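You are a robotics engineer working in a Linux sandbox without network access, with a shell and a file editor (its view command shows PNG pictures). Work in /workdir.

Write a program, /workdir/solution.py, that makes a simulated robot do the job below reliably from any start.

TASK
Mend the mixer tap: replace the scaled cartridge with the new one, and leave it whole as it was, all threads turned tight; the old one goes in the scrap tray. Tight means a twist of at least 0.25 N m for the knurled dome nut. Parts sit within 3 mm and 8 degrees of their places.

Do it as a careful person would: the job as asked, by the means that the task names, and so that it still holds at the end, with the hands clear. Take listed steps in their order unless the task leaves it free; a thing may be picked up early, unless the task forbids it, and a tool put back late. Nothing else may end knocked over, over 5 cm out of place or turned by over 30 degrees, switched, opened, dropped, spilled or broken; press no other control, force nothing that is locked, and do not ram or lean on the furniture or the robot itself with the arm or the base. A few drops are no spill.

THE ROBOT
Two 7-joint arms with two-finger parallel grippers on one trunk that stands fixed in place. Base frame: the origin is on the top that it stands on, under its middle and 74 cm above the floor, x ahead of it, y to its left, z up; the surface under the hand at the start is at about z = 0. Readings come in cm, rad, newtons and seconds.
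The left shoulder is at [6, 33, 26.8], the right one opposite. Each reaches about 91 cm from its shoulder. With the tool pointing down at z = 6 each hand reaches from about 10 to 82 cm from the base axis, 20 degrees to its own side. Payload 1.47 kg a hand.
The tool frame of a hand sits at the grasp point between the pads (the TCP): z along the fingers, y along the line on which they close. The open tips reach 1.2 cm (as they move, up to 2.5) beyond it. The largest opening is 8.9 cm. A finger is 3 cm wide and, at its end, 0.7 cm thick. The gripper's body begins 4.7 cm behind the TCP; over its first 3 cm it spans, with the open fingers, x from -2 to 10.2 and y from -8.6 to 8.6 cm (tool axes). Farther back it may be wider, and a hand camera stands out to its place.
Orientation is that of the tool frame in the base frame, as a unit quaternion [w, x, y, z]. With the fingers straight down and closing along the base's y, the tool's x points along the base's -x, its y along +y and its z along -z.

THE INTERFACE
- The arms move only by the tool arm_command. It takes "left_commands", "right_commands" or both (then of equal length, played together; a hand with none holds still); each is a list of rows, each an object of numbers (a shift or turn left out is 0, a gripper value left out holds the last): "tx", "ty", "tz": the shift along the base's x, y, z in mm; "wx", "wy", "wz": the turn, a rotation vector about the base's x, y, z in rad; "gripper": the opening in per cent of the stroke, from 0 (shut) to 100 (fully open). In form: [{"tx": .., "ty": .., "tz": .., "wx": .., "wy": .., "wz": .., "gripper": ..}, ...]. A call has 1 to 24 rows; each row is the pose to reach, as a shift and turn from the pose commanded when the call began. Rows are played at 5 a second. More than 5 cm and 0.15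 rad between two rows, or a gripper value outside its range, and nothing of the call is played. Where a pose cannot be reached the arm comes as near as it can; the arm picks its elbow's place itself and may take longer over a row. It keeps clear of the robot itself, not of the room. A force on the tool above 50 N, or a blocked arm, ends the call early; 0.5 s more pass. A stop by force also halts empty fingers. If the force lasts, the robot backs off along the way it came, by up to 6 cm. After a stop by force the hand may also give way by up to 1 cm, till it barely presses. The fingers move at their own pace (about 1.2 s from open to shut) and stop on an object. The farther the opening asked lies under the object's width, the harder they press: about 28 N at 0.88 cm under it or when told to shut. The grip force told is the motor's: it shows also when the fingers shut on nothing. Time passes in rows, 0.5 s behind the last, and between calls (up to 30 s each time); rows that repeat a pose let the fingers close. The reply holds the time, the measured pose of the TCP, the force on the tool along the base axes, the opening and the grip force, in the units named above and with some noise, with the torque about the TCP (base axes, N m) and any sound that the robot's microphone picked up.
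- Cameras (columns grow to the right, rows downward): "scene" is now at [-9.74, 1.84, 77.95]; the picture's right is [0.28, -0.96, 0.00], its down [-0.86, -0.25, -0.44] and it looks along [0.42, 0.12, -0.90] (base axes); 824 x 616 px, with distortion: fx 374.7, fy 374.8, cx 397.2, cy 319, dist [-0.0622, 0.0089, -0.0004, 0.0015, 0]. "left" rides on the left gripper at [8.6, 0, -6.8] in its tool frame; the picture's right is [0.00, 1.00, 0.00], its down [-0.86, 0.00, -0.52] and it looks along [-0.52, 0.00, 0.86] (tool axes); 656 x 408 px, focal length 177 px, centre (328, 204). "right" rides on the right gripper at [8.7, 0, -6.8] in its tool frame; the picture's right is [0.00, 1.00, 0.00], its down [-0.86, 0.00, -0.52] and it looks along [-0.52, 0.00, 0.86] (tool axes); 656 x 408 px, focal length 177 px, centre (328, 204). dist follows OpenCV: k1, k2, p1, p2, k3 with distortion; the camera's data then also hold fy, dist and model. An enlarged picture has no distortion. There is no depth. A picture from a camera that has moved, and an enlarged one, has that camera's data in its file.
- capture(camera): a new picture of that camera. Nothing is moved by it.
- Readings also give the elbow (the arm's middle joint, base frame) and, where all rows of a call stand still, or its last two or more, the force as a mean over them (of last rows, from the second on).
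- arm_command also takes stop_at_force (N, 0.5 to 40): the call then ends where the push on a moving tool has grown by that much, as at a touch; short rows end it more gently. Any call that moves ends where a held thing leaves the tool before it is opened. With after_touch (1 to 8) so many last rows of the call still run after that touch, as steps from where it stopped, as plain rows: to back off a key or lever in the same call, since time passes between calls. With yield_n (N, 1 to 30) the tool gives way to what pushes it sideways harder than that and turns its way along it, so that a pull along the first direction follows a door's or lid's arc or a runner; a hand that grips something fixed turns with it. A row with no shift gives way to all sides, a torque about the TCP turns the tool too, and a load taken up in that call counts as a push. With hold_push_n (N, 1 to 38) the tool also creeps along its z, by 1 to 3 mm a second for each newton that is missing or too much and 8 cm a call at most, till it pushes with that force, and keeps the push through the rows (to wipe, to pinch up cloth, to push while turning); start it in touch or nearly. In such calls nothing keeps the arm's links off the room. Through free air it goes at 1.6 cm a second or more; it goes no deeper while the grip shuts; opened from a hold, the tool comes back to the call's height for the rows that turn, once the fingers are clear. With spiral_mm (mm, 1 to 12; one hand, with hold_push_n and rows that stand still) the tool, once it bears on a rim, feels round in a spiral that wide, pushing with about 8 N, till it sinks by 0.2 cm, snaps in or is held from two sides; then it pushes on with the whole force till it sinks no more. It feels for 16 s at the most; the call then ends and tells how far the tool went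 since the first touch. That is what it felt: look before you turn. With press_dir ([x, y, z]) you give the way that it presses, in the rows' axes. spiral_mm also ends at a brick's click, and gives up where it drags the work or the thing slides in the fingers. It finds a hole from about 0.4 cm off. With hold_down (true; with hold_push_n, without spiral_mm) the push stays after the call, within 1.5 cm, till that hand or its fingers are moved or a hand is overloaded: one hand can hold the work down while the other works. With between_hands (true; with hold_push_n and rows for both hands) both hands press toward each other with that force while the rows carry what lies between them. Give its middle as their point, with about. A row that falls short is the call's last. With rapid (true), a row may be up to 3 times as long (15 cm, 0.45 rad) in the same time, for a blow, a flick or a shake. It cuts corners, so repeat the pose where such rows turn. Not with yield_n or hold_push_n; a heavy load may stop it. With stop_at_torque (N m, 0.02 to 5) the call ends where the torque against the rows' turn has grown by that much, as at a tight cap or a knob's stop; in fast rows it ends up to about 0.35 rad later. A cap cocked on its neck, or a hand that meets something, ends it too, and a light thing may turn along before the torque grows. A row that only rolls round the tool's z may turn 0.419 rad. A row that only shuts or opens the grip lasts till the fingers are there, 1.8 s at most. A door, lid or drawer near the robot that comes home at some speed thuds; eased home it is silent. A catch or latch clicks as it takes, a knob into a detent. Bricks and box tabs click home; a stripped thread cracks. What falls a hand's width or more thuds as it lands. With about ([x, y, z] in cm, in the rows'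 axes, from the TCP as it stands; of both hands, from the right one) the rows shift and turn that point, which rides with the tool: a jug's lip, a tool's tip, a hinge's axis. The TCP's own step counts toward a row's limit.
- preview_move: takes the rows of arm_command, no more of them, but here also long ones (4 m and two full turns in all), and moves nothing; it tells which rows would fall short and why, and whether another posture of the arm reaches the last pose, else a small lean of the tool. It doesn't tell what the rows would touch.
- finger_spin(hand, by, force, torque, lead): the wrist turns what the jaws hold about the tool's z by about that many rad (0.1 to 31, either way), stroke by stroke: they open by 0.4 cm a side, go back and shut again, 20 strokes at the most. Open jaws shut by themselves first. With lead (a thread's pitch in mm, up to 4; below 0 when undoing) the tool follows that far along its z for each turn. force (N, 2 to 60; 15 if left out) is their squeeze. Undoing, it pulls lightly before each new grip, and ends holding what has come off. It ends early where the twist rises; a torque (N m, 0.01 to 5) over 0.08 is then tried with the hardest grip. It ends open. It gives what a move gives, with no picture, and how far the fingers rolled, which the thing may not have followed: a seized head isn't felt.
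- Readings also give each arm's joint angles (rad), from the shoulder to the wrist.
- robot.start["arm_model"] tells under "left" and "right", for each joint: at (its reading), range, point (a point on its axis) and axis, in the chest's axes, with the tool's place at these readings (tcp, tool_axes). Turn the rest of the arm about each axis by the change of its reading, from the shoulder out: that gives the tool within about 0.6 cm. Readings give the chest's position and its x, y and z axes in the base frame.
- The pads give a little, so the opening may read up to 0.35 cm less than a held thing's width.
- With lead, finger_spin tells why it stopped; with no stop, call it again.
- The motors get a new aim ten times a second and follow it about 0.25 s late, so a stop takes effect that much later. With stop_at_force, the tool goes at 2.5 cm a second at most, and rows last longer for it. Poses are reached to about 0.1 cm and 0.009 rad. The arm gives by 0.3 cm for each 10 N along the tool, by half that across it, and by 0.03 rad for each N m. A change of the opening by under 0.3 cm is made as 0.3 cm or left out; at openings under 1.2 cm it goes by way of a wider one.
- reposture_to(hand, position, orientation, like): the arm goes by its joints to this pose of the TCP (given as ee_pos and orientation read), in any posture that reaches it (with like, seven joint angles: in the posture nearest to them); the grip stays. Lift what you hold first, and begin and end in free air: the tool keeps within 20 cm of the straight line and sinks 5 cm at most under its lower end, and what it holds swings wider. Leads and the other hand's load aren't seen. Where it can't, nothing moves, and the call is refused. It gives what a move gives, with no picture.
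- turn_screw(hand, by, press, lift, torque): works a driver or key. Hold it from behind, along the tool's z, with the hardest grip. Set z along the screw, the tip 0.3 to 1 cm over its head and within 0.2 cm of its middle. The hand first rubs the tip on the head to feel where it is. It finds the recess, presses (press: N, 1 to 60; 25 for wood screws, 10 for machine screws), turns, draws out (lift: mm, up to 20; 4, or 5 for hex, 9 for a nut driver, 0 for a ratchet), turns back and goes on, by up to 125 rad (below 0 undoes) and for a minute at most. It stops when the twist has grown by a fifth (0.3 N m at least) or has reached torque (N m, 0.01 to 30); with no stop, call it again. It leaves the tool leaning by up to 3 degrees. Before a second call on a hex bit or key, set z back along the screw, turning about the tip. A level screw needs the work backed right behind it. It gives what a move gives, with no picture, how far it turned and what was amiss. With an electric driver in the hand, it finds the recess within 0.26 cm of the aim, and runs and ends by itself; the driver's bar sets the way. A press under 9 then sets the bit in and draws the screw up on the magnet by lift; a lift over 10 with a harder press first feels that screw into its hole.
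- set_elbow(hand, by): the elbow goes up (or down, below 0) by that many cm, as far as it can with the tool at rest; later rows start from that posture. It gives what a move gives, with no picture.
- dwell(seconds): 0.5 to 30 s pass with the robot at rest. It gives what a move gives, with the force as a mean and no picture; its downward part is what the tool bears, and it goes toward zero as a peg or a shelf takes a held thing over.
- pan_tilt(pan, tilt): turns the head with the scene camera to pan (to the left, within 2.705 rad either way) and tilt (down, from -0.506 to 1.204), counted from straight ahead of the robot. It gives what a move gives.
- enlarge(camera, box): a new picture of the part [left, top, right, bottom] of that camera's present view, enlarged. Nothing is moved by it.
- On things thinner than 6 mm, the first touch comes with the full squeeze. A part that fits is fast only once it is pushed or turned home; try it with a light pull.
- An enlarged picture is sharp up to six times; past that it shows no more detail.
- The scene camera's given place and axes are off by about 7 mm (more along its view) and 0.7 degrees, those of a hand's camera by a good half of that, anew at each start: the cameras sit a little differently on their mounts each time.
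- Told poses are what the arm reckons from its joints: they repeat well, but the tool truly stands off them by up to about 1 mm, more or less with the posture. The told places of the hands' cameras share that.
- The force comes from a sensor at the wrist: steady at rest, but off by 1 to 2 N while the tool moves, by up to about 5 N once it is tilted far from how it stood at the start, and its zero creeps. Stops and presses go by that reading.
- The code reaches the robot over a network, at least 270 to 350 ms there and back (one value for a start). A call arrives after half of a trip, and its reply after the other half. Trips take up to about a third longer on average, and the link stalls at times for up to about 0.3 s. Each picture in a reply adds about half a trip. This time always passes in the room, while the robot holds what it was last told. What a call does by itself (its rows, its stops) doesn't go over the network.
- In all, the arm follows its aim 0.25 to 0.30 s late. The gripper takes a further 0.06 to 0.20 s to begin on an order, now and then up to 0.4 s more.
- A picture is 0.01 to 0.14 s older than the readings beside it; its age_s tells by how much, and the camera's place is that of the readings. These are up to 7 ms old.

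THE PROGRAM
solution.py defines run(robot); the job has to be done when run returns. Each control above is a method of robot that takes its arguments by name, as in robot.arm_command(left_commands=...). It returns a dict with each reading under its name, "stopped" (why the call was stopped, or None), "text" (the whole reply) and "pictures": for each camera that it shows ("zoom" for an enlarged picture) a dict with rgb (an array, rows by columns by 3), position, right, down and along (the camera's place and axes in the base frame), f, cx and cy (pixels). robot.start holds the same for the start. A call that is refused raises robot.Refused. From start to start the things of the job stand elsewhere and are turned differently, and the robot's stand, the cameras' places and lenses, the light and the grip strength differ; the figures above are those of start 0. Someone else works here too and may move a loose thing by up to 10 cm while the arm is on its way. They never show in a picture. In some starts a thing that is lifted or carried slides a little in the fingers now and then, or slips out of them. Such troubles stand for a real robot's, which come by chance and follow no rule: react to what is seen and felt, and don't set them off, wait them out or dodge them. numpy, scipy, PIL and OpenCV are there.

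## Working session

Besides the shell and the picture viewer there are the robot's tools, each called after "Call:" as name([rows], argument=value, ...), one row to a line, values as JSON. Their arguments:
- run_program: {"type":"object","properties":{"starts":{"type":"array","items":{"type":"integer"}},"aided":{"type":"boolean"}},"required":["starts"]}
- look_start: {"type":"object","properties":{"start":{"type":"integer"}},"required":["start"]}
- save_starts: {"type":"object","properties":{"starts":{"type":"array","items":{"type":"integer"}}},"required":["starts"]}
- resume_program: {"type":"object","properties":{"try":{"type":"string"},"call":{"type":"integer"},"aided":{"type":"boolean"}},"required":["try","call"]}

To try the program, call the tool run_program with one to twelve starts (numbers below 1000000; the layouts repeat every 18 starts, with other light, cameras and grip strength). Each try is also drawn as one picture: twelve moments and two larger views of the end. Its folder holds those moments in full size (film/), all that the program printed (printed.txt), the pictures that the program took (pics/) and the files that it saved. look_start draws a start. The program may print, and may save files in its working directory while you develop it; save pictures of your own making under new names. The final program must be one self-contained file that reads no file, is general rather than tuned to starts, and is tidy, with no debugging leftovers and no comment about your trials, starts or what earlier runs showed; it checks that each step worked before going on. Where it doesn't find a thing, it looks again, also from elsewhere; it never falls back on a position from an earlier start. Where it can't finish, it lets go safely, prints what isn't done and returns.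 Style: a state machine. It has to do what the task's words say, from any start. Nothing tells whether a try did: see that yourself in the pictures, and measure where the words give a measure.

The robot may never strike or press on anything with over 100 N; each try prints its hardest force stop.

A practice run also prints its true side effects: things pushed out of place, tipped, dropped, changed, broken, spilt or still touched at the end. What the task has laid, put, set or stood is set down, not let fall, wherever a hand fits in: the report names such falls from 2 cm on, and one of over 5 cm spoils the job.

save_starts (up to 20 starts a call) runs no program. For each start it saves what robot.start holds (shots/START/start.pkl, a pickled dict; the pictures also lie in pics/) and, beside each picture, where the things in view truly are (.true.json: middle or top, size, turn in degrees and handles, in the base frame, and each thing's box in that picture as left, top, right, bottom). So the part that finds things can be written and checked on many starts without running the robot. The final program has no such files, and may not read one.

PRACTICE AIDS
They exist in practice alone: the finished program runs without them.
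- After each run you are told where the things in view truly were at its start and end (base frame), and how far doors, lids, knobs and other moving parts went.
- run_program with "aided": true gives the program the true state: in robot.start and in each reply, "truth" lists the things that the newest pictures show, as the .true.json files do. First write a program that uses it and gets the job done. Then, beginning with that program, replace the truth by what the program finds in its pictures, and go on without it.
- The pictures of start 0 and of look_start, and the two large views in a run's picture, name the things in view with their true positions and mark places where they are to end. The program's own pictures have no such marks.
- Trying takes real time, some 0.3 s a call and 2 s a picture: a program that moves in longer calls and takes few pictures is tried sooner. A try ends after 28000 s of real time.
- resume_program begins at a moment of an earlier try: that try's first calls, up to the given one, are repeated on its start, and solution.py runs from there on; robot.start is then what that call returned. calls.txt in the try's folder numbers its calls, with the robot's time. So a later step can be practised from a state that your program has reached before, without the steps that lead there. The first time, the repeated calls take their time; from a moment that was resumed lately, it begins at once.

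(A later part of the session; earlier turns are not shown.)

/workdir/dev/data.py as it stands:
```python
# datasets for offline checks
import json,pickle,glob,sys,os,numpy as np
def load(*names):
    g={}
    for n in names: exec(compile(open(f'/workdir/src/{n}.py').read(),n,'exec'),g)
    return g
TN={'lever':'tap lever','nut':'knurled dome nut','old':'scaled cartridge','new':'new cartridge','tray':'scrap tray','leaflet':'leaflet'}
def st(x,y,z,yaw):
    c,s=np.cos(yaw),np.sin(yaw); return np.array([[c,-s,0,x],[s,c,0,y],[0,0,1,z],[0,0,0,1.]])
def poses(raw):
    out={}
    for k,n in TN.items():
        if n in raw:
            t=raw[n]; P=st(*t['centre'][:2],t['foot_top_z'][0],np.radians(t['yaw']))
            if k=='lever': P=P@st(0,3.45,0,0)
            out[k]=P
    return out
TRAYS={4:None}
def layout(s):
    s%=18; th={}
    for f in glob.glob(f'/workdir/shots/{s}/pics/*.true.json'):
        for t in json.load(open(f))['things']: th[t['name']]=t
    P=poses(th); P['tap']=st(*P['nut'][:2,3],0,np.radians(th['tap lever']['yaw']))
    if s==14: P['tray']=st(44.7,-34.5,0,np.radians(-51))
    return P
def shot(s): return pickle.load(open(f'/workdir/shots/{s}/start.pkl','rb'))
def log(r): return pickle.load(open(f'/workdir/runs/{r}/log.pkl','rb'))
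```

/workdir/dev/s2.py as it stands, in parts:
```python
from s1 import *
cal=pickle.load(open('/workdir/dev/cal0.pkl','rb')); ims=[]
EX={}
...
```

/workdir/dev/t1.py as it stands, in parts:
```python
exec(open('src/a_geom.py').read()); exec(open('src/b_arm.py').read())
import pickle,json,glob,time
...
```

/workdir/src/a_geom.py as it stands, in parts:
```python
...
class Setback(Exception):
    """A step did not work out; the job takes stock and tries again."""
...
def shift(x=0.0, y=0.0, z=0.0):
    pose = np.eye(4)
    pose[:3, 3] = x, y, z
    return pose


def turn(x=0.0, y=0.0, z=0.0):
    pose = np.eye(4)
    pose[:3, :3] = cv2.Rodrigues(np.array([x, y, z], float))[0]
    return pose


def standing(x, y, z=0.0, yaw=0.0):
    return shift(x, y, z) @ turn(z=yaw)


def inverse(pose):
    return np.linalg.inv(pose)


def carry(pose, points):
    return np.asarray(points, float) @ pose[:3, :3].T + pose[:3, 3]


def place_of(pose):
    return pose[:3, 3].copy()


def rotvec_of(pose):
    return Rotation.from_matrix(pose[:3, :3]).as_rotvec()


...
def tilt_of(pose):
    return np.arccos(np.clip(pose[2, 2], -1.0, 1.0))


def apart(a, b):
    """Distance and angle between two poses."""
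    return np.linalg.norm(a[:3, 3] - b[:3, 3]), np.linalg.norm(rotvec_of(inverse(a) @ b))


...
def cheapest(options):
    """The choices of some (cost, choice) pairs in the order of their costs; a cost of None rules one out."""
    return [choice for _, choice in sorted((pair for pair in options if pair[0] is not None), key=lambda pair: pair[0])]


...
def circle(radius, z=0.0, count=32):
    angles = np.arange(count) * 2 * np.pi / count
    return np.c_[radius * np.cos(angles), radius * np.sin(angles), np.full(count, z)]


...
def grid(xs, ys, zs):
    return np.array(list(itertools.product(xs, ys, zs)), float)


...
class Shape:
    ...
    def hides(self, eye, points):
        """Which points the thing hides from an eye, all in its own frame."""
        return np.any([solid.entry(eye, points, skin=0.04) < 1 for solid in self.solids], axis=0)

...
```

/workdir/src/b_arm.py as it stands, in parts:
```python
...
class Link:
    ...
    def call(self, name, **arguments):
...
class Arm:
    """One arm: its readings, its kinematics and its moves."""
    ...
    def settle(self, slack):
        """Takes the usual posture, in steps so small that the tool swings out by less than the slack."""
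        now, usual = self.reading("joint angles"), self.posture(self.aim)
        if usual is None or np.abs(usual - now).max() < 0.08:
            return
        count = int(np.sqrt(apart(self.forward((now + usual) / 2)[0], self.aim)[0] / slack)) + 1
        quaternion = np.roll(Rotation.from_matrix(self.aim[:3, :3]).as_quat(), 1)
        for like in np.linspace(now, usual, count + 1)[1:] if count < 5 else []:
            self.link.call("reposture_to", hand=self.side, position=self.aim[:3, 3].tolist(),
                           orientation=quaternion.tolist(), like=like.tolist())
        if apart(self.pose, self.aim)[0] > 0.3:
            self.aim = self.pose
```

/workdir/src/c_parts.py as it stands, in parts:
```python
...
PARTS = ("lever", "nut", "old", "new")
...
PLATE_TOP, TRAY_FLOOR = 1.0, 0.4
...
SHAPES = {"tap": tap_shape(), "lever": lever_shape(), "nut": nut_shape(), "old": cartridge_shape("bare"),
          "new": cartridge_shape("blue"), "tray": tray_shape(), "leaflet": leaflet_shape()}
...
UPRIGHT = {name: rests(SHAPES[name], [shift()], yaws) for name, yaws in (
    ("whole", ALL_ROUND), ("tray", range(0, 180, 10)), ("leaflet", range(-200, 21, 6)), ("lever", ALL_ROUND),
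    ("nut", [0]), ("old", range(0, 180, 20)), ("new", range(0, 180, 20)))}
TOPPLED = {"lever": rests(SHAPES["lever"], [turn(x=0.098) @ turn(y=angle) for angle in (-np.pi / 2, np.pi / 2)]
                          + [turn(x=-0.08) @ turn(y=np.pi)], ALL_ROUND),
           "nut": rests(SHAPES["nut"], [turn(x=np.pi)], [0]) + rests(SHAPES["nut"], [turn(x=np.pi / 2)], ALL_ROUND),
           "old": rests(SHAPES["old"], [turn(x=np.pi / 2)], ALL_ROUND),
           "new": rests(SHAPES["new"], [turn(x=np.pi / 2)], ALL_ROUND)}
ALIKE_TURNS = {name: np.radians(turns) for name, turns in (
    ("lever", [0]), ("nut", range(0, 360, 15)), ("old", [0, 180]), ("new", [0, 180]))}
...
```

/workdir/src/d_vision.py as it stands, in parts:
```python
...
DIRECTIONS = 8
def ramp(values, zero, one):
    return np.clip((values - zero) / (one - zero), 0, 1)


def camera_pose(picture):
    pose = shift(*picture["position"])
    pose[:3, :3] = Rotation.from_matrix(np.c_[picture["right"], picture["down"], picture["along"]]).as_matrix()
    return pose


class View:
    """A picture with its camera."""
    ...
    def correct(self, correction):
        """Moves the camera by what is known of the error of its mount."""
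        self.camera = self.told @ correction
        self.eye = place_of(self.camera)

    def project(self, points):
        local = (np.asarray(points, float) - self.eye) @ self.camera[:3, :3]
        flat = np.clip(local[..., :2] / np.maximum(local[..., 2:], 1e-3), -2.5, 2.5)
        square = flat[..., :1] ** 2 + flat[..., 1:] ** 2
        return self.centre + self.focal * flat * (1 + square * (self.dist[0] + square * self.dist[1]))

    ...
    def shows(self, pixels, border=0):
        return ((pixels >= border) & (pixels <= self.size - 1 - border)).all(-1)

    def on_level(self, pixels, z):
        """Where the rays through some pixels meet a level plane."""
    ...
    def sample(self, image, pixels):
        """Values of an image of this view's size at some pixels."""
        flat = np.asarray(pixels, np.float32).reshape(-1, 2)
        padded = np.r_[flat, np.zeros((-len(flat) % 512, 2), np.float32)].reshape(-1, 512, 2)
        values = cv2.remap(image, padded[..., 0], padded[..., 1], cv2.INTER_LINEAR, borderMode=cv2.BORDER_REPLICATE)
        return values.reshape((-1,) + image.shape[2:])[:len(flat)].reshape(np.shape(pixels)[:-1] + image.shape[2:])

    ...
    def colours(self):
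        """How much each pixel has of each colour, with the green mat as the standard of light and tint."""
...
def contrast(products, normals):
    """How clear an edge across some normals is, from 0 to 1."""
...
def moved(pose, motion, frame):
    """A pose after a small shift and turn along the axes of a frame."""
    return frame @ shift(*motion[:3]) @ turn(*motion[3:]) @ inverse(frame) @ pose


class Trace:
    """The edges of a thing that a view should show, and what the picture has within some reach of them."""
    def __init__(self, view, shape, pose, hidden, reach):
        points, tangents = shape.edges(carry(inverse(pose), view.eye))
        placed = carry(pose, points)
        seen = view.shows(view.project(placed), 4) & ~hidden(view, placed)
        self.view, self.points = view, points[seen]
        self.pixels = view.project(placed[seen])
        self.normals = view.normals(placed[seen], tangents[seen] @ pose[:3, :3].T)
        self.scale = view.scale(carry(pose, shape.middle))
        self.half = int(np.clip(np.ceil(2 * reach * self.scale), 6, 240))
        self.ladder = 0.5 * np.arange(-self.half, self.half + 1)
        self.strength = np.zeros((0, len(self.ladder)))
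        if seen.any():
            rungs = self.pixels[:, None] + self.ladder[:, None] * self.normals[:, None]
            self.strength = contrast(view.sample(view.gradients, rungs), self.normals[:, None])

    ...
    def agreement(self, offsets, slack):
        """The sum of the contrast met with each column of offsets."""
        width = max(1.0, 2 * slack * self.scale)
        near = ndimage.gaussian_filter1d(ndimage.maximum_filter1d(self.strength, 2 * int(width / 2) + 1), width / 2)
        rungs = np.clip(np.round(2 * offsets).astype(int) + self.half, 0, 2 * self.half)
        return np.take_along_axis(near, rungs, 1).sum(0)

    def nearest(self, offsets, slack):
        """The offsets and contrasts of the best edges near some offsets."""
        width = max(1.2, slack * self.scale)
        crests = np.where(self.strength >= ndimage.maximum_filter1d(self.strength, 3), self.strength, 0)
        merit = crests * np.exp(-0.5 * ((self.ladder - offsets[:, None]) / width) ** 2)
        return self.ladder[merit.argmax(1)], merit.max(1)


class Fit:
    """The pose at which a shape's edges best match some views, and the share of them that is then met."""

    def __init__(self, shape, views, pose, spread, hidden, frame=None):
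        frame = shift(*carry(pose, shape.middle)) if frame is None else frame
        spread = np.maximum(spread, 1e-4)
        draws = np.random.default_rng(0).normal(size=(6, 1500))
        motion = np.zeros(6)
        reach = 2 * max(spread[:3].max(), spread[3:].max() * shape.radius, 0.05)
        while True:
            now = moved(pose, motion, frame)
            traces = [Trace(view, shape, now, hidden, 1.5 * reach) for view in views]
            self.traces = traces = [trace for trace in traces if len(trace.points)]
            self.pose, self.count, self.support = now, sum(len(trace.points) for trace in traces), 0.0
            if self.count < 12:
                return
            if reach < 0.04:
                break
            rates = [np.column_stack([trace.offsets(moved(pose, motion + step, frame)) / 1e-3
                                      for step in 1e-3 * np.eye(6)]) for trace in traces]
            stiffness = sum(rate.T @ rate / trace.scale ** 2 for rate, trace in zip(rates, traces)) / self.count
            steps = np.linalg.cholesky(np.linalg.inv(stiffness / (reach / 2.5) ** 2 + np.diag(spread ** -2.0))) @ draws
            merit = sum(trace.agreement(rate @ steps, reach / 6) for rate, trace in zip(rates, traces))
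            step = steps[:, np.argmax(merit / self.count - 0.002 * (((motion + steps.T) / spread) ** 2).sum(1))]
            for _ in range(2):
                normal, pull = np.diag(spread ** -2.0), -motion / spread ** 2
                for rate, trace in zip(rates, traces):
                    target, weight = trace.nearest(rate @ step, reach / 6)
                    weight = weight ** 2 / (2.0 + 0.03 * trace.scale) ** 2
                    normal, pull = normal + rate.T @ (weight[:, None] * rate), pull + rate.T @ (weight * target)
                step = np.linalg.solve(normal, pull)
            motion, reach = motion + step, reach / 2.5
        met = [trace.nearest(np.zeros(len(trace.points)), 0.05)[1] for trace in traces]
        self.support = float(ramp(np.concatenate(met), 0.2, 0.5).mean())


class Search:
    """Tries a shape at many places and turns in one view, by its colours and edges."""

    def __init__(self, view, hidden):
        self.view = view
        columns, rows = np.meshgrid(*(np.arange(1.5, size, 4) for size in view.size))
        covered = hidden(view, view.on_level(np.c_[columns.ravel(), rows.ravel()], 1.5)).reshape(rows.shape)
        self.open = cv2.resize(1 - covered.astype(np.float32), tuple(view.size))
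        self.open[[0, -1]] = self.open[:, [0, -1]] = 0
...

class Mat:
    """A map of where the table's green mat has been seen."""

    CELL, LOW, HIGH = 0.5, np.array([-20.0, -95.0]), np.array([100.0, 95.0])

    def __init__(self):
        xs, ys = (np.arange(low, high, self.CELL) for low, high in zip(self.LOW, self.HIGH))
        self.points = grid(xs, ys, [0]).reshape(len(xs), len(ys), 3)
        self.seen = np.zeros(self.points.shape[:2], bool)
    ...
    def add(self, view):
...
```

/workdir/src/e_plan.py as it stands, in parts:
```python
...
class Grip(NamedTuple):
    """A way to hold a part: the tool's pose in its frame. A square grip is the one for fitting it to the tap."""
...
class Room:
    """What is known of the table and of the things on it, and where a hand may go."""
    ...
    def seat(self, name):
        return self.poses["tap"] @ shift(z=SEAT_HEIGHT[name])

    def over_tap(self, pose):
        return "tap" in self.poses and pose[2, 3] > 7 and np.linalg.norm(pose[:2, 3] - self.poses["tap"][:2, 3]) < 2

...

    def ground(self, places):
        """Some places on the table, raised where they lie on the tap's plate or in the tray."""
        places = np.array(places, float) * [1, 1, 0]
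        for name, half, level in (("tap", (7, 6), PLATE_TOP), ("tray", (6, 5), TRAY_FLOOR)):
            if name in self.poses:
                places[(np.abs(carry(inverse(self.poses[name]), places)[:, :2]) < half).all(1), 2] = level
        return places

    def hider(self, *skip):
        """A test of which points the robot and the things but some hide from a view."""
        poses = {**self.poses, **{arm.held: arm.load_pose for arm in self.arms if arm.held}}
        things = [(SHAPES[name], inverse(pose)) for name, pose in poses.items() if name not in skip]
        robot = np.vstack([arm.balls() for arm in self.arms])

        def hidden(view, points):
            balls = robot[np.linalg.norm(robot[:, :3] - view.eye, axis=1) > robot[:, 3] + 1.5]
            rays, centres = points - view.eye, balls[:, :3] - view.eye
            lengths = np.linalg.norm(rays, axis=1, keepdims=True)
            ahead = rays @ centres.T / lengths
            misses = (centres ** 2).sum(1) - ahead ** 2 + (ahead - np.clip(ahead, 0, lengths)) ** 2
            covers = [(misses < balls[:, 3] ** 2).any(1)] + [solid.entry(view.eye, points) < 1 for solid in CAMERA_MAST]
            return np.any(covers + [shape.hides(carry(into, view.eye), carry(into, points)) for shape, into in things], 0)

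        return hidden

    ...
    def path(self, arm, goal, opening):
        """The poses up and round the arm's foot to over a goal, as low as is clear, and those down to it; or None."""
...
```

```bash
cd /workdir && python - <<'E'
import re
p='src/d_vision.py'; s=open(p).read()
a=s.index('class Search:'); b=s.index('class Mat:')
s=s[:a]+'''def best_fit(shape, view, starts, spreads, hidden, merit, frame=None):
    """The best fit from some starts with the first spread, or with a wider one where that is clearly better."""
    best = max((Fit(shape, view, start, spreads[0], hidden, frame) for start in starts), key=merit)
    for spread in spreads[1:]:
        freer = Fit(shape, view, best.pose, spread, hidden, frame)
        if merit(freer) > merit(best) + 0.05:
            best = freer
    return best


class Search:
    """Tries a shape at many places and turns in one view, by its colours and edges."""

    def __init__(self, view, shape, hidden):
        self.view, self.shape = view, shape
        columns, rows = np.meshgrid(*(np.arange(1.5, size, 4) for size in view.size))
        covered = hidden(view, view.on_level(np.c_[columns.ravel(), rows.ravel()], 1.5)).reshape(rows.shape)
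        self.open = cv2.resize(1 - covered.astype(np.float32), tuple(view.size))
        self.open[[0, -1]] = self.open[:, [0, -1]] = 0
        self.colours = {colour: share * self.open for colour, share in view.colours.items()}
        angles = np.arange(DIRECTIONS) * np.pi / DIRECTIONS
        self.edges = np.float32([contrast(view.gradients, normal) for normal in np.c_[np.cos(angles), np.sin(angles)]])

    def guesses(self, rests, places, step, count):
        """The most likely poses on some places that lie a step apart, as (score, pose)."""
        view, shape = self.view, self.shape
        span, height = 0.5 * shape.radius, min(0.5 * shape.middle[2], 2.0)
        inside, outside = (view.sample(self.colours[shape.spots[0][0]], view.project(places[:, None] + probes))
                           for probes in (grid(*[np.linspace(-span, span, 5)] * 2, [height]),
                                          circle(shape.radius + 1.5, height, 16)))
        votes = inside.mean(1) * (1 - outside.mean(1)) ** 4
        found = []
        while len(found) < count and votes.max(initial=0) > 0.03:
            distances = np.linalg.norm(places - places[votes.argmax()], axis=1)
            found.append(self.best_in(rests, places[distances < 0.6 * shape.radius + 1.0], step)[0])
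            votes[distances < 0.6 * shape.radius + 0.5] = 0
        return found

    def best_in(self, rests, places, step):
        """The best (score, pose) on some close places for each way of lying, the best first."""
        centre = places.mean(0)
        scale = self.view.scale(centre + self.shape.middle * [0, 0, 1])
        width = 2 * int(np.clip(round(0.6 * step * scale), 1, 30)) + 1
        edges = np.array([cv2.dilate(each, np.ones((width, width), np.uint8)) * self.open for each in self.edges])
        found = []
        for rest in rests:
            pose, shifts = shift(*centre) @ rest, places - centre
            scores = self.outline(pose, shifts, edges) * self.tint(pose, shifts)
            found.append((scores.max(), shift(*places[scores.argmax()]) @ rest))
        kinds = {}
        for score, pose in sorted(found, key=lambda guess: -guess[0]):
            kinds.setdefault(round(tilt_of(pose)), (score, pose))
        return list(kinds.values())

    def mean(self, images, points, shifts, layers=0):
        """The mean of some images at some points, for each shift of them; it counts less where much is hidden."""
        columns, rows = np.clip(self.view.project(shifts[:, None] + points) + 0.5, 0, self.view.size - 1).astype(int).T
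        return images[layers, rows, columns].sum(0) / np.maximum(self.open[rows, columns].sum(0), 0.6 * len(points))

    def outline(self, pose, shifts, edges):
        """How well some edge images agree with the shape at some shifts from a pose, from 0 to 1."""
        points, tangents = self.shape.edges(carry(inverse(pose), self.view.eye))
        if len(points) < 8:
            return np.zeros(len(shifts))
        chosen = np.linspace(0, len(points) - 1, min(len(points), 70)).astype(int)
        points = carry(pose, points[chosen])
        normals = self.view.normals(points, tangents[chosen] @ pose[:3, :3].T)
        layers = np.round(np.arctan2(normals[:, 1], normals[:, 0]) / np.pi * DIRECTIONS).astype(int) % DIRECTIONS
        return self.mean(edges, points, shifts, layers[:, None])

    def tint(self, pose, shifts=np.zeros((1, 3))):
        """How well the colours agree with the shape at some shifts from a pose, from 0 to 1."""
        eye = carry(inverse(pose), self.view.eye)
        spots = [(colour, carry(pose, each[~self.shape.hides(eye, each)])) for colour, each in self.shape.spots]
        if not len(spots[0][1]):
            return np.zeros(len(shifts))
        if all(colour != "green" for colour, _ in spots):
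            spots.append(("ground", self.around(pose)))
        shares = np.array([self.mean(self.colours[colour][None], each, shifts) for colour, each in spots if len(each)])
        return np.sqrt(shares.mean(0) * (0.2 + 0.8 * shares.min(0)))

    def around(self, pose):
        """Points on the ground that are seen just outside the shape."""
        pixels = self.view.project(carry(pose, self.shape.corners))
        outward = circle(1.0, count=14)[:, :2]
        rim = pixels[(pixels @ outward.T).argmax(0)] + 0.8 * self.view.scale(place_of(pose)) * outward
        return self.view.on_level(rim, 0.0)


'''+s[b:]
a=s.index('class Fit:'); b=s.index('def best_fit')
s=s[:a]+'''class Fit:
    """The pose at which a shape's edges best match a view, and the share of them that is then met.

    The spread tells how far the first pose may be off, along and about the axes of a frame.
    """

    def __init__(self, shape, view, pose, spread, hidden, frame=None):
        frame = shift(*carry(pose, shape.middle)) if frame is None else frame
        spread = np.maximum(spread, 1e-4)
        prior, motion = np.diag(spread ** -2.0), np.zeros(6)
        draws = np.random.default_rng(0).normal(size=(6, 1500))
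        reach = 2 * max(spread[:3].max(), spread[3:].max() * shape.radius, 0.05)
        while True:
            self.pose = moved(pose, motion, frame)
            trace = Trace(view, shape, self.pose, hidden, 1.5 * reach)
            self.count, self.support = len(trace.points), 0.0
            if self.count < 12:
                return
            if reach < 0.04:
                break
            rates = np.column_stack([trace.offsets(moved(pose, motion + step, frame)) / 1e-3
                                     for step in 1e-3 * np.eye(6)])
            stiffness = rates.T @ rates / self.count / (trace.scale * reach / 2.5) ** 2
            steps = np.linalg.cholesky(np.linalg.inv(stiffness + prior)) @ draws
            merits = trace.agreement(rates @ steps, reach / 6) / self.count
            step = steps[:, np.argmax(merits - 0.002 * (((motion + steps.T) / spread) ** 2).sum(1))]
            for _ in range(2):
                targets, weights = trace.nearest(rates @ step, reach / 6)
                weighted = rates.T * (weights / trace.noise) ** 2
                step = np.linalg.solve(prior + weighted @ rates, weighted @ targets - prior @ motion)
            motion, reach = motion + step, reach / 2.5
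        self.support = float(ramp(trace.nearest(np.zeros(self.count), 0.05)[1], 0.2, 0.5).mean())


'''+s[b:]
s=s.replace('''        self.scale = view.scale(carry(pose, shape.middle))
''','''        self.scale = view.scale(carry(pose, shape.middle))
        self.noise = 2.0 + 0.03 * self.scale
''')
open(p,'w').write(s)

p='src/b_arm.py'; s=open(p).read()
s=s.replace('''        if usual is None or np.abs(usual - now).max() < 0.08:
            return
''','''        if usual is None or (np.abs(usual - now).max() < 0.08 and np.allclose(self.pose, self.aim, atol=0.08)):
            return
''')
open(p,'w').write(s)
E
cat > src/f_eyes.py <<'E'


# ---------------------------------------------------------------- seeing

CAMERAS = ("scene", "left", "right")
SEARCH_STEP = {"leaflet": 2.0, "whole": 1.0, "tray": 1.0}
MISTAKEN_TURNS = {"old": range(30, 180, 30), "new": range(30, 180, 30), "tray": [90]}
CREDIBLE, CERTAIN = 0.45, 0.7


class Sighting(NamedTuple):
    merit: float
    pose: np.ndarray


class Eyes:
    """Takes pictures and measures the things in them."""

    def __init__(self, link, room):
        self.link, self.room = link, room
        self.arms = {arm.side: arm for arm in room.arms}
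        self.first = dict(link.pictures)
        self.mounts = {side: inverse(arm.pose) @ camera_pose(self.first[side]) for side, arm in self.arms.items()}
        self.corrections = dict.fromkeys(CAMERAS, np.eye(4))
        self.calibrated = set()

    def wide(self, camera):
        if camera not in self.link.pictures:
            self.link.pictures[camera] = self.link.call("capture", camera=camera)["pictures"][camera]
        return View(self.link.pictures[camera], self.corrections[camera])

    def foreseen(self, side, tool):
        """The geometry of a hand camera's view with the tool at a pose."""
        return View(self.first[side], self.corrections[side], tool @ self.mounts[side])

    def close_up(self, camera, points, margin):
        """An enlarged view of some points with a margin round them."""
        view = self.wide(camera) if camera == "scene" else self.foreseen(camera, self.arms[camera].pose)
        pixels = np.clip(view.project(points), 0, view.size)
        spans = np.ptp(pixels, axis=0) / 2 + margin * view.scale(points.mean(0))
        half = view.size * np.clip((spans / view.size).max(), 1 / 12, 0.5)
        if half[0] > 0.4 * view.size[0]:
            return self.wide(camera)
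        centre = np.clip((pixels.max(0) + pixels.min(0)) / 2, half, view.size - half)
        reply = self.link.call("enlarge", camera=camera, box=np.r_[centre - half, centre + half].tolist())
        return View(reply["pictures"]["zoom"], self.corrections[camera])

    def examine(self, name, camera, guess):
        """What a close-up shows of a thing near a guess."""
        view = self.close_up(camera, carry(guess, SHAPES[name].corners), 2.0)
        sight = self.on_the_tap if name in PARTS and self.room.over_tap(guess) else self.on_the_table
        merit, pose = sight(name, view, guess)
        alike = [pose @ turn(z=angle) for angle in ALIKE_TURNS.get(name, [0])]
        return Sighting(merit, min(alike, key=lambda each: apart(each, guess)[1]))

    def on_the_table(self, name, view, guess):
        shape, step, hidden = SHAPES[name], SEARCH_STEP.get(name, 0.5), self.room.hider(name)
        search = Search(view, shape, hidden)

        def merit(fit):
            return fit.support * search.tint(fit.pose)[0]

        offsets = step * np.arange(-4, 5)
        places = self.room.ground(carry(guess, shape.middle) + grid(offsets, offsets, [0]), name)
        starts = [pose for _, pose in search.best_in(RESTS[name], places, step)]
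        level = (0.8 * step, 0.8 * step, 0.08 if name in PARTS else 0.2, 0.01, 0.01, 0.1)
        fit = best_fit(shape, view, starts, [level], hidden, merit)
        starts = [fit.pose @ turn(z=np.radians(angle)) for angle in (0, *MISTAKEN_TURNS.get(name, ()))]
        fit = best_fit(shape, view, starts, [level] + [(0.4, 0.4, 0.3, 0.15, 0.15, 0.1)] * (name in PARTS), hidden, merit)
        return Sighting(merit(fit), fit.pose)

    def on_the_tap(self, name, view, guess):
        def merit(fit):
            return fit.support * min(1.0, fit.count / 50)

        slack = 0.02 if view.scale(place_of(guess)) > 20 else 0.5
        turns = {"lever": (0, -25, 25), "nut": [0]}.get(name, (0, 45, 90, 135))
        starts = [self.room.seat(name) @ standing(0, 0, height, np.radians(angle))
                  for height in np.arange(0, 3.1, 0.75) for angle in turns]
        spreads = [(slack, slack, 0.35, 0, 0, 0.15), (0.2, 0.2, 0.2, 0.05, 0.05, 0.1), (0.4, 0.4, 0.4, 0.2, 0.2, 0.1)]
        fit = best_fit(SHAPES[name], view, starts, spreads, self.room.hider(name), merit)
        return Sighting(merit(fit), fit.pose)

    def seek(self, name):
        """The best sighting of a thing in the present views of all cameras."""
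        step, guesses = SEARCH_STEP.get(name, 0.5), []
        places = self.room.ground(self.room.mat.places(step), name)
        for camera in CAMERAS:
            search = Search(self.wide(camera), SHAPES[name], self.room.hider(name))
            trust = 0.1 * (camera in self.calibrated) - 0.05 * (camera == "scene")
            guesses += [(-score - trust, (camera, pose))
                        for score, pose in search.guesses(RESTS[name], places, step, 5) if score > 0.25]
        best = Sighting(0.0, np.eye(4))
        for camera, pose in cheapest(guesses)[:4]:
            if best.merit < CERTAIN:
                best = max(best, self.examine(name, camera, pose), key=lambda sighting: sighting.merit)
        return best

    def shows_mat(self, side, points):
        """Whether a hand's camera sees the mat at those of some points that it can see."""
        view = self.wide(side)
        pixels = view.project(points)
        seen = view.shows(pixels) & ~self.room.hider()(view, points)
        return (view.sample(view.colours["green"], pixels)[seen] < 0.5).sum() < 0.12 * len(points)

    def measure_load(self, arm):
        """Measures how a part lies between the fingers; tells whether that could be seen."""
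        name, tool, expected = arm.held, arm.pose, arm.load_pose
        view = self.close_up(arm.side, carry(expected, SHAPES[name].corners), 1.5)
        twist = 0.03 if name == "lever" else 0.0
        spreads = [(0.04, 0.02, 0.04, 0, 0.005, twist), (0.25, 0.04, 0.25, 0.01, 0.08, twist),
                   (0.5, 0.04, 0.5, 0.02, 0.25, twist)]
        fit = best_fit(SHAPES[name], view, [expected], spreads, self.room.hider(name), lambda fit: fit.support,
                       tool @ shift(z=1.3))
        if fit.support > CREDIBLE:
            arm.hold = arm.hold._replace(tool=inverse(fit.pose) @ tool)
        return fit.support > CREDIBLE

    def calibrate(self, side, shape, shots):
        """Finds the error of a camera's mount from some (view, hider) of the tap, and gives the tap's pose."""
        first = self.room.poses["tap"]
        poses = [Fit(shape, view, first, (1.0, 1.0, 0.5, 0.01, 0.01, 0.04), hidden).pose for view, hidden in shots]
        errors, spread = np.zeros(10), np.array([0.4, 0.4, 0.4, 0.01, 0.01, 0.01, 2.0, 2.0, 0.03, 0.1])

        def misses(trial):
            for trace in traces:
                trace.view.correct(shift(*trial[:3]) @ turn(*trial[3:6]))
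            return np.concatenate([(trace.offsets(first @ standing(*trial[6:])) - targets) * weights * 4 / trace.noise
                                   for trace, (targets, weights) in zip(traces, matches)] + [trial / spread])

        for slack in (0.1, 0.08, 0.04):
            traces = [Trace(view, shape, pose, hidden, 4 * slack) for (view, hidden), pose in zip(shots, poses)]
            matches = [trace.nearest(np.zeros(len(trace.points)), slack) for trace in traces]
            errors = least_squares(misses, errors, x_scale=spread, loss="soft_l1").x
            misses(errors)
            poses = [first @ standing(*errors[6:])] * len(shots)
        if ramp(np.concatenate([weights for _, weights in matches]), 0.2, 0.5).mean() < 0.55:
            raise Setback("the views of the tap do not agree")
        self.corrections[side] = shift(*errors[:3]) @ turn(*errors[3:6])
        self.calibrated.add(side)
        return poses[0]
E
python - <<'E'
p='/workdir/src/c_parts.py'; s=open(p).read()
s=s.replace('''ALIKE_TURNS =''','''RESTS = {name: poses + TOPPLED.get(name, []) for name, poses in UPRIGHT.items()}
ALIKE_TURNS =''')
open(p,'w').write(s)
p='/workdir/src/e_plan.py'; s=open(p).read()
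a=s.index('    def ground(self'); b=s.index('    def hider(self')
s=s[:a]+'''    def ground(self, places, name):
        """Some places where a thing may lie: for a part they are raised on the tap's plate and in the tray."""
        places = np.array(places, float) * [1, 1, 0]
        for base, half, level in (("tap", (7, 6), PLATE_TOP), ("tray", (6, 5), TRAY_FLOOR)):
            if name in PARTS and base in self.poses:
                places[(np.abs(carry(inverse(self.poses[base]), places)[:, :2]) < half).all(1), 2] = level
        return places

'''+s[b:]
open(p,'w').write(s)
E
```

```text
(no output)
```

```bash
cd /workdir && cat > dev/vis.py <<'E'
import sys,time; sys.path.insert(0,'/workdir/dev')
from data import *
globals().update(load(*[os.path.basename(f)[:-3] for f in sorted(glob.glob('/workdir/src/*.py'))]))
np.set_printoptions(precision=2,suppress=True,linewidth=190,legacy='1.25')
class StillLink:
    def __init__(s,start): s.now=start; s.pictures=dict(start['pictures']); s.sounds=[]
def world(start):
    l=StillLink(start); arms=[Arm(l,s) for s in ('right','left')]; room=Room(arms); return l,room,Eyes(l,room)
def draw(view,items,hidden=lambda v,p:np.zeros(len(p),bool),k=1.0,text=''):
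    im=cv2.resize(np.ascontiguousarray(view.rgb[...,::-1]),None,fx=k,fy=k,interpolation=cv2.INTER_CUBIC)
    for n,P in items:
        sh=SHAPES[n] if isinstance(n,str) else n
        p,t=sh.edges(carry(inverse(P),view.eye)); p=carry(P,p); t=t@P[:3,:3].T
        if not len(p): continue
        ok=~hidden(view,p)
        for u in view.project(p[ok]): cv2.circle(im,tuple(np.round(((u+.5)*k-.5)*16).astype(int).clip(-30000,30000)),int(16*1.2),(0,255,255),-1,cv2.LINE_AA,4)
    cv2.putText(im,text,(3,16),cv2.FONT_HERSHEY_SIMPLEX,0.6,(255,0,255),2)
    return im
def sheet(ims,cols,out='/workdir/dev/m.png',w=None):
    w=w or ims[0].shape[1]; ims=[cv2.resize(i,(w,int(w*i.shape[0]/i.shape[1])),interpolation=cv2.INTER_AREA) for i in ims]
    h=max(i.shape[0] for i in ims); ims=[np.pad(i,((0,h-i.shape[0]),(0,0),(0,0))) for i in ims]
    while len(ims)%cols: ims.append(np.zeros_like(ims[0]))
    cv2.imwrite(out,np.vstack([np.hstack(ims[k:k+cols]) for k in range(0,len(ims),cols)]))
def err(n,P,T):
    d=min((inverse(T)@P@turn(z=a) for a in ALIKE_TURNS.get(n,[0,np.pi] if n=='tray' else [0])),key=lambda d:np.linalg.norm(rotvec_of(d)))
    return f"{carry(P,SHAPES[n].middle)-carry(T,SHAPES[n].middle)}{np.degrees(rotvec_of(d)).round(0)}"
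E
rm dev/s1.py dev/s2.py dev/f1.py; cat > dev/e1.py <<'E'
# examine / calibrate / in-hand on the old aided logs
from vis import *
cal=pickle.load(open('/workdir/dev/cal0.pkl','rb')); rng=np.random.default_rng(1); ims=[]
for r in sys.argv[1:] or cal:
    C,T=cal[r]; s=int(r.split('start')[1]); l,room,eyes=world(shot(s)); L=log(r); arm=room.arms[0]; lay=layout(s)
    room.poses={'tap':T@standing(.6,-.5,0,.03),'leaflet':lay['leaflet']}; shots=[]
    for e in L:
        if e['tag'].startswith('tap'): l.now=e['now']; shots.append((View(e['pic']),room.hider('tap')))
    t0=time.time(); P=eyes.calibrate('right',SHAPES['whole'],shots); K=eyes.corrections['right']
    print(r,'tap err',err('tap',P,lay['tap']),'C',place_of(K),np.degrees(rotvec_of(K)),'old',place_of(C),np.degrees(rotvec_of(C)),round(time.time()-t0,1))
    state={}
    for i,e in enumerate(L):
        w=e['tag'].split(); tr=poses(e['truth']); state.update(tr)
        if 'old' not in state: state['old']=T@shift(z=7.7)
        if w[0] not in('hover','put','lifted','over','carried','gripped','mounted'): continue
        n=w[1]; l.now=e['now']; v=View(e['pic'],K); eyes.close_up=lambda *a:v
        if n not in tr: continue
        room.poses={**state,'tap':P}; t0=time.time()
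        if w[0] in('hover','put','mounted'):
            m,Q=eyes.examine(n,'right',shift(*rng.normal(size=2)*.5*(tr[n][2,3]<5))@tr[n]); o=f'{m:.2f} {err(n,Q,tr[n])} {time.time()-t0:.1f}s  wrong:'
            if tr[n][2,3]<5:
                del room.poses[n]
                for k in PARTS:
                    if k!=n: room.poses.pop(k,0); o+=f' {k} {eyes.examine(k,"right",tr[n])[0]:.2f}'
            else:
                for k in PARTS:
                    if state[k][2,3]<5 and not (k=='old' and state['new'][2,3]>5) and not (k=='new' and state['old'][2,3]>5): o+=f' {k} {eyes.examine(k,"right",tr[n])[0]:.2f}'
        else:
            del room.poses[n]; arm.held=n; arm.hold=Grip(e['grip'],0); ok=eyes.measure_load(arm); Q=arm.load_pose; arm.held=None
            o=f'{ok} {err(n,Q,tr[n])} vs nominal {place_of(inverse(arm.hold.tool))-place_of(inverse(e["grip"]))} {time.time()-t0:.1f}s'
        print('  ',i,e['tag'],o)
E
cd dev && python e1.py 014_start12 013_start3
```

```text
014_start12 tap err [ 0.07 -0.    0.  ][0. 0. 0.] C [-0.55 -0.29 -0.1 ] [ 0.14 -0.22 -0.33] old [-0.53 -0.25 -0.07] [ 0.28 -0.32  0.01] 0.7
   10 hover lever 0.97 [0.07 0.05 0.01][-0. -0.  0.] 0.4s  wrong:
   11 gripped lever True [ 0.03  0.04 -0.02][-0.  0. -0.] vs nominal [0.04 0.02 0.03] 0.1s
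   12 lifted lever True [ 0.06  0.01 -0.11][1. 0. 0.] vs nominal [ 0.05  0.07 -0.01] 0.1s
   13 carried lever True [-0.05  0.01 -0.03][-0.  0. -0.] vs nominal [ 0.    0.01 -0.01] 0.1s
   15 put lever 0.81 [0.08 0.02 0.01][-0.  0.  0.] 0.5s  wrong: nut 0.22 old 0.30 new 0.13
   17 hover nut 0.95 [ 0.06  0.   -0.01][-0.  0.  0.] 0.2s  wrong: lever 0.38
   18 gripped nut True [ 0.06  0.02 -0.02][-0. -0.  0.] vs nominal [0.01 0.02 0.  ] 0.1s
   20 lifted nut True [-0.01 -0.02 -0.02][ 0. -0. -4.] vs nominal [-0.   -0.01  0.03] 0.1s
   21 carried nut True [ 0.03 -0.05 -0.01][ 0.  0. -4.] vs nominal [0.   0.03 0.01] 0.1s
   23 put nut 0.97 [0.09 0.06 0.07][-0.  0. -3.] 0.4s  wrong: lever 0.12 old 0.17 new 0.09
   25 hover old 0.82 [0.06 0.   0.02][-0.  0.  1.] 0.6s  wrong: lever 0.30 nut 0.38
   26 gripped old True [0.06 0.03 0.  ][ 0. -0. -0.] vs nominal [0.02 0.02 0.01] 0.1s
   27 lifted old True [ 0.04  0.01 -0.02][ 0. -0. -0.] vs nominal [0.05 0.03 0.02] 0.1s
   28 carried old True [ 0.02  0.04 -0.05][0. 0. 0.] vs nominal [ 0.02 -0.01  0.02] 0.1s
   30 put old 0.43 [ 0.08  0.04 -0.03][-0.  0. -4.] 0.5s  wrong: lever 0.53 nut 0.29 new 0.22
   32 hover new 0.75 [ 0.04  0.04 -0.01][0. 0. 1.] 0.5s  wrong: lever 0.17 nut 0.36 old 0.82
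   33 gripped new True [0.01 0.03 0.01][ 0. -0. -0.] vs nominal [0.02 0.01 0.02] 0.1s
   34 lifted new True [ 0.04  0.03 -0.06][-3. -0. -0.] vs nominal [-0.19  0.08  0.01] 0.1s
   35 over new True [ 0.03  0.01 -0.03][ 0. -0.  0.] vs nominal [0.02 0.03 0.01] 0.1s
   37 mounted new 0.85 [ 0.08  0.01 -0.08][0. 0. 1.] 0.6s  wrong: lever 0.62 nut 0.48
   39 hover nut 0.99 [0.07 0.08 0.06][-0.  0. -3.] 0.3s  wrong: lever 0.27 old 0.17 new 0.09
   40 gripped nut True [ 0.04 -0.09 -0.04][ 0. -0.  0.] vs nominal [0.02 0.03 0.01] 0.1s
   41 lifted nut True [0.16 0.01 0.01][0. 0. 0.] vs nominal [ 0.13  0.06 -0.04] 0.1s
   42 over nut True [0.02 0.02 0.  ][-0. -0. -1.] vs nominal [0.05 0.03 0.04] 0.1s
   45 mounted nut 0.95 [ 0.05 -0.01  0.04][0. 0. 6.] 0.2s  wrong: lever 0.41
   47 hover lever 0.81 [0.03 0.04 0.02][-0.  0.  0.] 0.4s  wrong: nut 0.28 old 0.27 new 0.12
   48 gripped lever True [ 0.02  0.02 -0.02][-0. -0. -1.] vs nominal [ 0.03 -0.    0.04] 0.1s
   49 lifted lever True [ 0.02 -0.09 -0.07][-0. -0. -0.] vs nominal [ 0.03 -0.02  0.04] 0.1s
   50 over lever True [ 0.14 -0.   -0.08][1. 0. 1.] vs nominal [0.02 0.08 0.09] 0.1s
   52 mounted lever 0.92 [-0.12 -0.05  0.16][ 0.  0. -3.] 0.4s  wrong:
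013_start3 tap err [0.01 0.04 0.  ][0. 0. 0.] C [ 0.23  0.34 -0.01] [ 0.18  0.23 -0.1 ] old [0.26 0.41 0.02] [0.37 0.08 0.25] 0.6
   9 hover lever 0.96 [0.02 0.09 0.07][-0. -0.  1.] 0.4s  wrong:
   10 gripped lever True [-0.02  0.03 -0.06][-0. -0.  0.] vs nominal [ 0.04 -0.02  0.04] 0.1s
   11 lifted lever True [-0.03 -0.06 -0.05][-0. -0.  0.] vs nominal [ 0.06 -0.02  0.06] 0.1s
   12 carried lever True [-0.02  0.03 -0.02][ 0. -0.  1.] vs nominal [0.03 0.02 0.04] 0.1s
   13 put lever 0.91 [-0.1   0.04 -0.01][-0. -0.  1.] 0.4s  wrong: nut 0.15 old 0.20 new 0.15
   14 hover nut 0.94 [-0.02  0.05  0.03][-0. -0.  1.] 0.1s  wrong: lever 0.50
   15 gripped nut True [-0.03  0.03  0.01][-0.  0. -0.] vs nominal [ 0.05 -0.02  0.05] 0.1s
   17 lifted nut True [-0.05 -0.   -0.02][-0. -0. -5.] vs nominal [-0.01  0.01  0.02] 0.1s
   18 carried nut True [-0.02 -0.02  0.02][ 0. -0. -5.] vs nominal [-0.05 -0.03 -0.05] 0.1s
   19 put nut 0.97 [ 0.02  0.02 -0.  ][-0.  0. -1.] 0.3s  wrong: lever 0.15 old 0.17 new 0.09
   20 hover old 0.83 [-0.03  0.05 -0.03][ 0. -0.  1.] 0.6s  wrong: lever 0.25 nut 0.50
   21 gripped old True [-0.04  0.06 -0.04][-0.  0.  0.] vs nominal [ 0.05 -0.01  0.04] 0.1s
   22 lifted old True [-0.    0.04 -0.  ][-0.  0.  0.] vs nominal [ 0.04 -0.02  0.03] 0.1s
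   25 carried old True [-0.01 -0.03 -0.03][-0.  0.  0.] vs nominal [ 0.02 -0.02  0.01] 0.1s
   26 put old 0.63 [-0.    0.03 -0.04][ 0.  0. -1.] 0.5s  wrong: lever 0.44 nut 0.19 new 0.28
   27 hover new 0.61 [-0.02  0.   -0.04][-0.  0.  1.] 0.5s  wrong: lever 0.44 nut 0.22 old 0.61
   28 gripped new True [ 0.01  0.05 -0.03][ 0. -0. -0.] vs nominal [ 0.03 -0.02  0.03] 0.1s
   29 lifted new True [ 0.    0.05 -0.03][ 0. -0. -0.] vs nominal [0.03 0.01 0.03] 0.1s
   30 carried new True [ 0.    0.04 -0.02][-0. -0. -0.] vs nominal [ 0.03 -0.01  0.02] 0.1s
   31 put new 0.67 [ 0.01 -0.01 -0.03][-0.  0.  4.] 0.5s  wrong: lever 0.39 nut 0.14 old 0.68
   32 hover new 0.61 [ 0.02 -0.02 -0.04][0. 0. 1.] 0.5s  wrong: lever 0.22 nut 0.21 old 0.68
   33 gripped new True [ 0.02  0.05 -0.04][-0.  0. -0.] vs nominal [ 0.02 -0.01  0.02] 0.1s
   34 lifted new True [ 0.03  0.02 -0.03][-0.  0. -0.] vs nominal [ 0.02 -0.    0.02] 0.1s
   35 over new True [-0.04 -0.03 -0.01][-0. -0.  0.] vs nominal [0.02 0.03 0.02] 0.1s
   37 mounted new 0.85 [-0.02  0.06 -0.07][-0.  0.  1.] 0.7s  wrong: lever 0.26 nut 0.49
   38 hover nut 0.98 [-0.    0.03  0.  ][-0.  0. -1.] 0.3s  wrong: lever 0.19 old 0.17 new 0.08
   39 gripped nut True [-0.01  0.02 -0.03][ 0. -0. -0.] vs nominal [ 0.03 -0.03  0.03] 0.1s
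   40 lifted nut True [-0.01  0.02 -0.04][ 0.  0. -0.] vs nominal [ 0.03 -0.01  0.04] 0.1s
   41 over nut True [ 0.02  0.03 -0.04][-0. -0.  0.] vs nominal [ 0.03 -0.01  0.04] 0.1s
   45 mounted nut 0.94 [-0.03  0.05  0.07][-0. -0.  4.] 0.2s  wrong: lever 0.40
```

```bash
cd /workdir && python - <<'E'
p='src/f_eyes.py'; s=open(p).read()
s=s.replace('''        name, tool, expected = arm.held, arm.pose, arm.load_pose
        view = self.close_up(arm.side, carry(expected, SHAPES[name].corners), 1.5)
''','''        name = arm.held
        view = self.close_up(arm.side, carry(arm.load_pose, SHAPES[name].corners), 1.5)
        tool = view.told @ inverse(self.mounts[arm.side])
''').replace('''view, [expected], spreads, self.room.hider(name), lambda fit: fit.support,
                       tool @ shift(z=1.3))''','''view, [tool @ inverse(arm.hold.tool)], spreads, self.room.hider(name),
                       lambda fit: fit.support, tool @ shift(z=1.3))''')
s=s.replace("return fit.support * min(1.0, fit.count / 50)","return fit.support ** 2 * min(1.0, fit.count / 50)")
open(p,'w').write(s)
E
cat > dev/e2.py <<'E'
from vis import *
cal=pickle.load(open('/workdir/dev/cal0.pkl','rb')); ims=[]
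for r in cal:
    C,T=cal[r]; s=int(r.split('start')[1]); l,room,eyes=world(shot(s)); L=log(r); state={}
    for i,e in enumerate(L):
        w=e['tag'].split(); tr=poses(e['truth']); state.update(tr)
        if w[0] not in('hover','put') or w[1] not in('old','new') or tr[w[1]][2,3]>5: continue
        n=w[1]; l.now=e['now']; v=View(e['pic'],C); eyes.close_up=lambda *a:v; room.poses={**state,'tap':T}
        m,Q=eyes.examine(n,'right',tr[n]); h=room.hider(n); S=Search(v,SHAPES[n],h); f=Fit(SHAPES[n],v,Q,np.zeros(6),h)
        eye=carry(inverse(Q),v.eye); sp=[(c,carry(Q,p[~SHAPES[n].hides(eye,p)])) for c,p in SHAPES[n].spots]+[('ground',S.around(Q))]
        print(r,i,e['tag'],round(m,2),round(f.support,2),S.tint(Q),[(c,len(p),S.mean(S.colours[c][None],p,np.zeros((1,3)))) for c,p in sp])
        im=draw(v,[(n,Q)],h,text=f'{r} {i} {m:.2f}'); im[S.open<.5]//=2
        for c,p in sp:
            for u in v.project(p): cv2.circle(im,tuple(u.astype(int)),4,(255,0,255),1)
        ims.append(im)
sheet(ims[:12],3,w=640)
E
cd dev; python e2.py
```

```text
013_start3 26 put old 0.68 0.87 [0.78] [('bare', 13, array([0.94], dtype=float32)), ('pale', 9, array([0.63], dtype=float32)), ('ground', 14, array([1.], dtype=float32))]
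013_start3 27 hover new 0.59 0.85 [0.7] [('blue', 15, array([0.54], dtype=float32)), ('pale', 10, array([0.79], dtype=float32)), ('ground', 14, array([0.97], dtype=float32))]
013_start3 31 put new 0.64 0.88 [0.72] [('blue', 15, array([0.55], dtype=float32)), ('pale', 10, array([0.9], dtype=float32)), ('ground', 14, array([1.], dtype=float32))]
013_start3 32 hover new 0.62 0.91 [0.68] [('blue', 13, array([0.45], dtype=float32)), ('pale', 10, array([1.], dtype=float32)), ('ground', 14, array([1.], dtype=float32))]
013_start14 26 put old 0.75 0.87 [0.86] [('bare', 13, array([0.92], dtype=float32)), ('pale', 9, array([0.79], dtype=float32)), ('ground', 14, array([0.99], dtype=float32))]
013_start14 27 hover new 0.52 0.83 [0.62] [('blue', 15, array([0.73], dtype=float32)), ('pale', 10, array([0.82], dtype=float32)), ('ground', 14, array([0.47], dtype=float32))]
013_start14 31 put new 0.62 0.75 [0.82] [('blue', 15, array([0.75], dtype=float32)), ('pale', 9, array([0.8], dtype=float32)), ('ground', 14, array([0.95], dtype=float32))]
013_start14 32 hover new 0.74 0.88 [0.84] [('blue', 13, array([0.74], dtype=float32)), ('pale', 9, array([0.96], dtype=float32)), ('ground', 14, array([0.98], dtype=float32))]
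014_start12 30 put old 0.4 0.83 [0.49] [('bare', 15, array([0.91], dtype=float32)), ('pale', 10, array([0.17], dtype=float32)), ('ground', 14, array([1.], dtype=float32))]
014_start12 32 hover new 0.73 0.89 [0.83] [('blue', 13, array([0.75], dtype=float32)), ('pale', 9, array([0.92], dtype=float32)), ('ground', 14, array([0.91], dtype=float32))]
```

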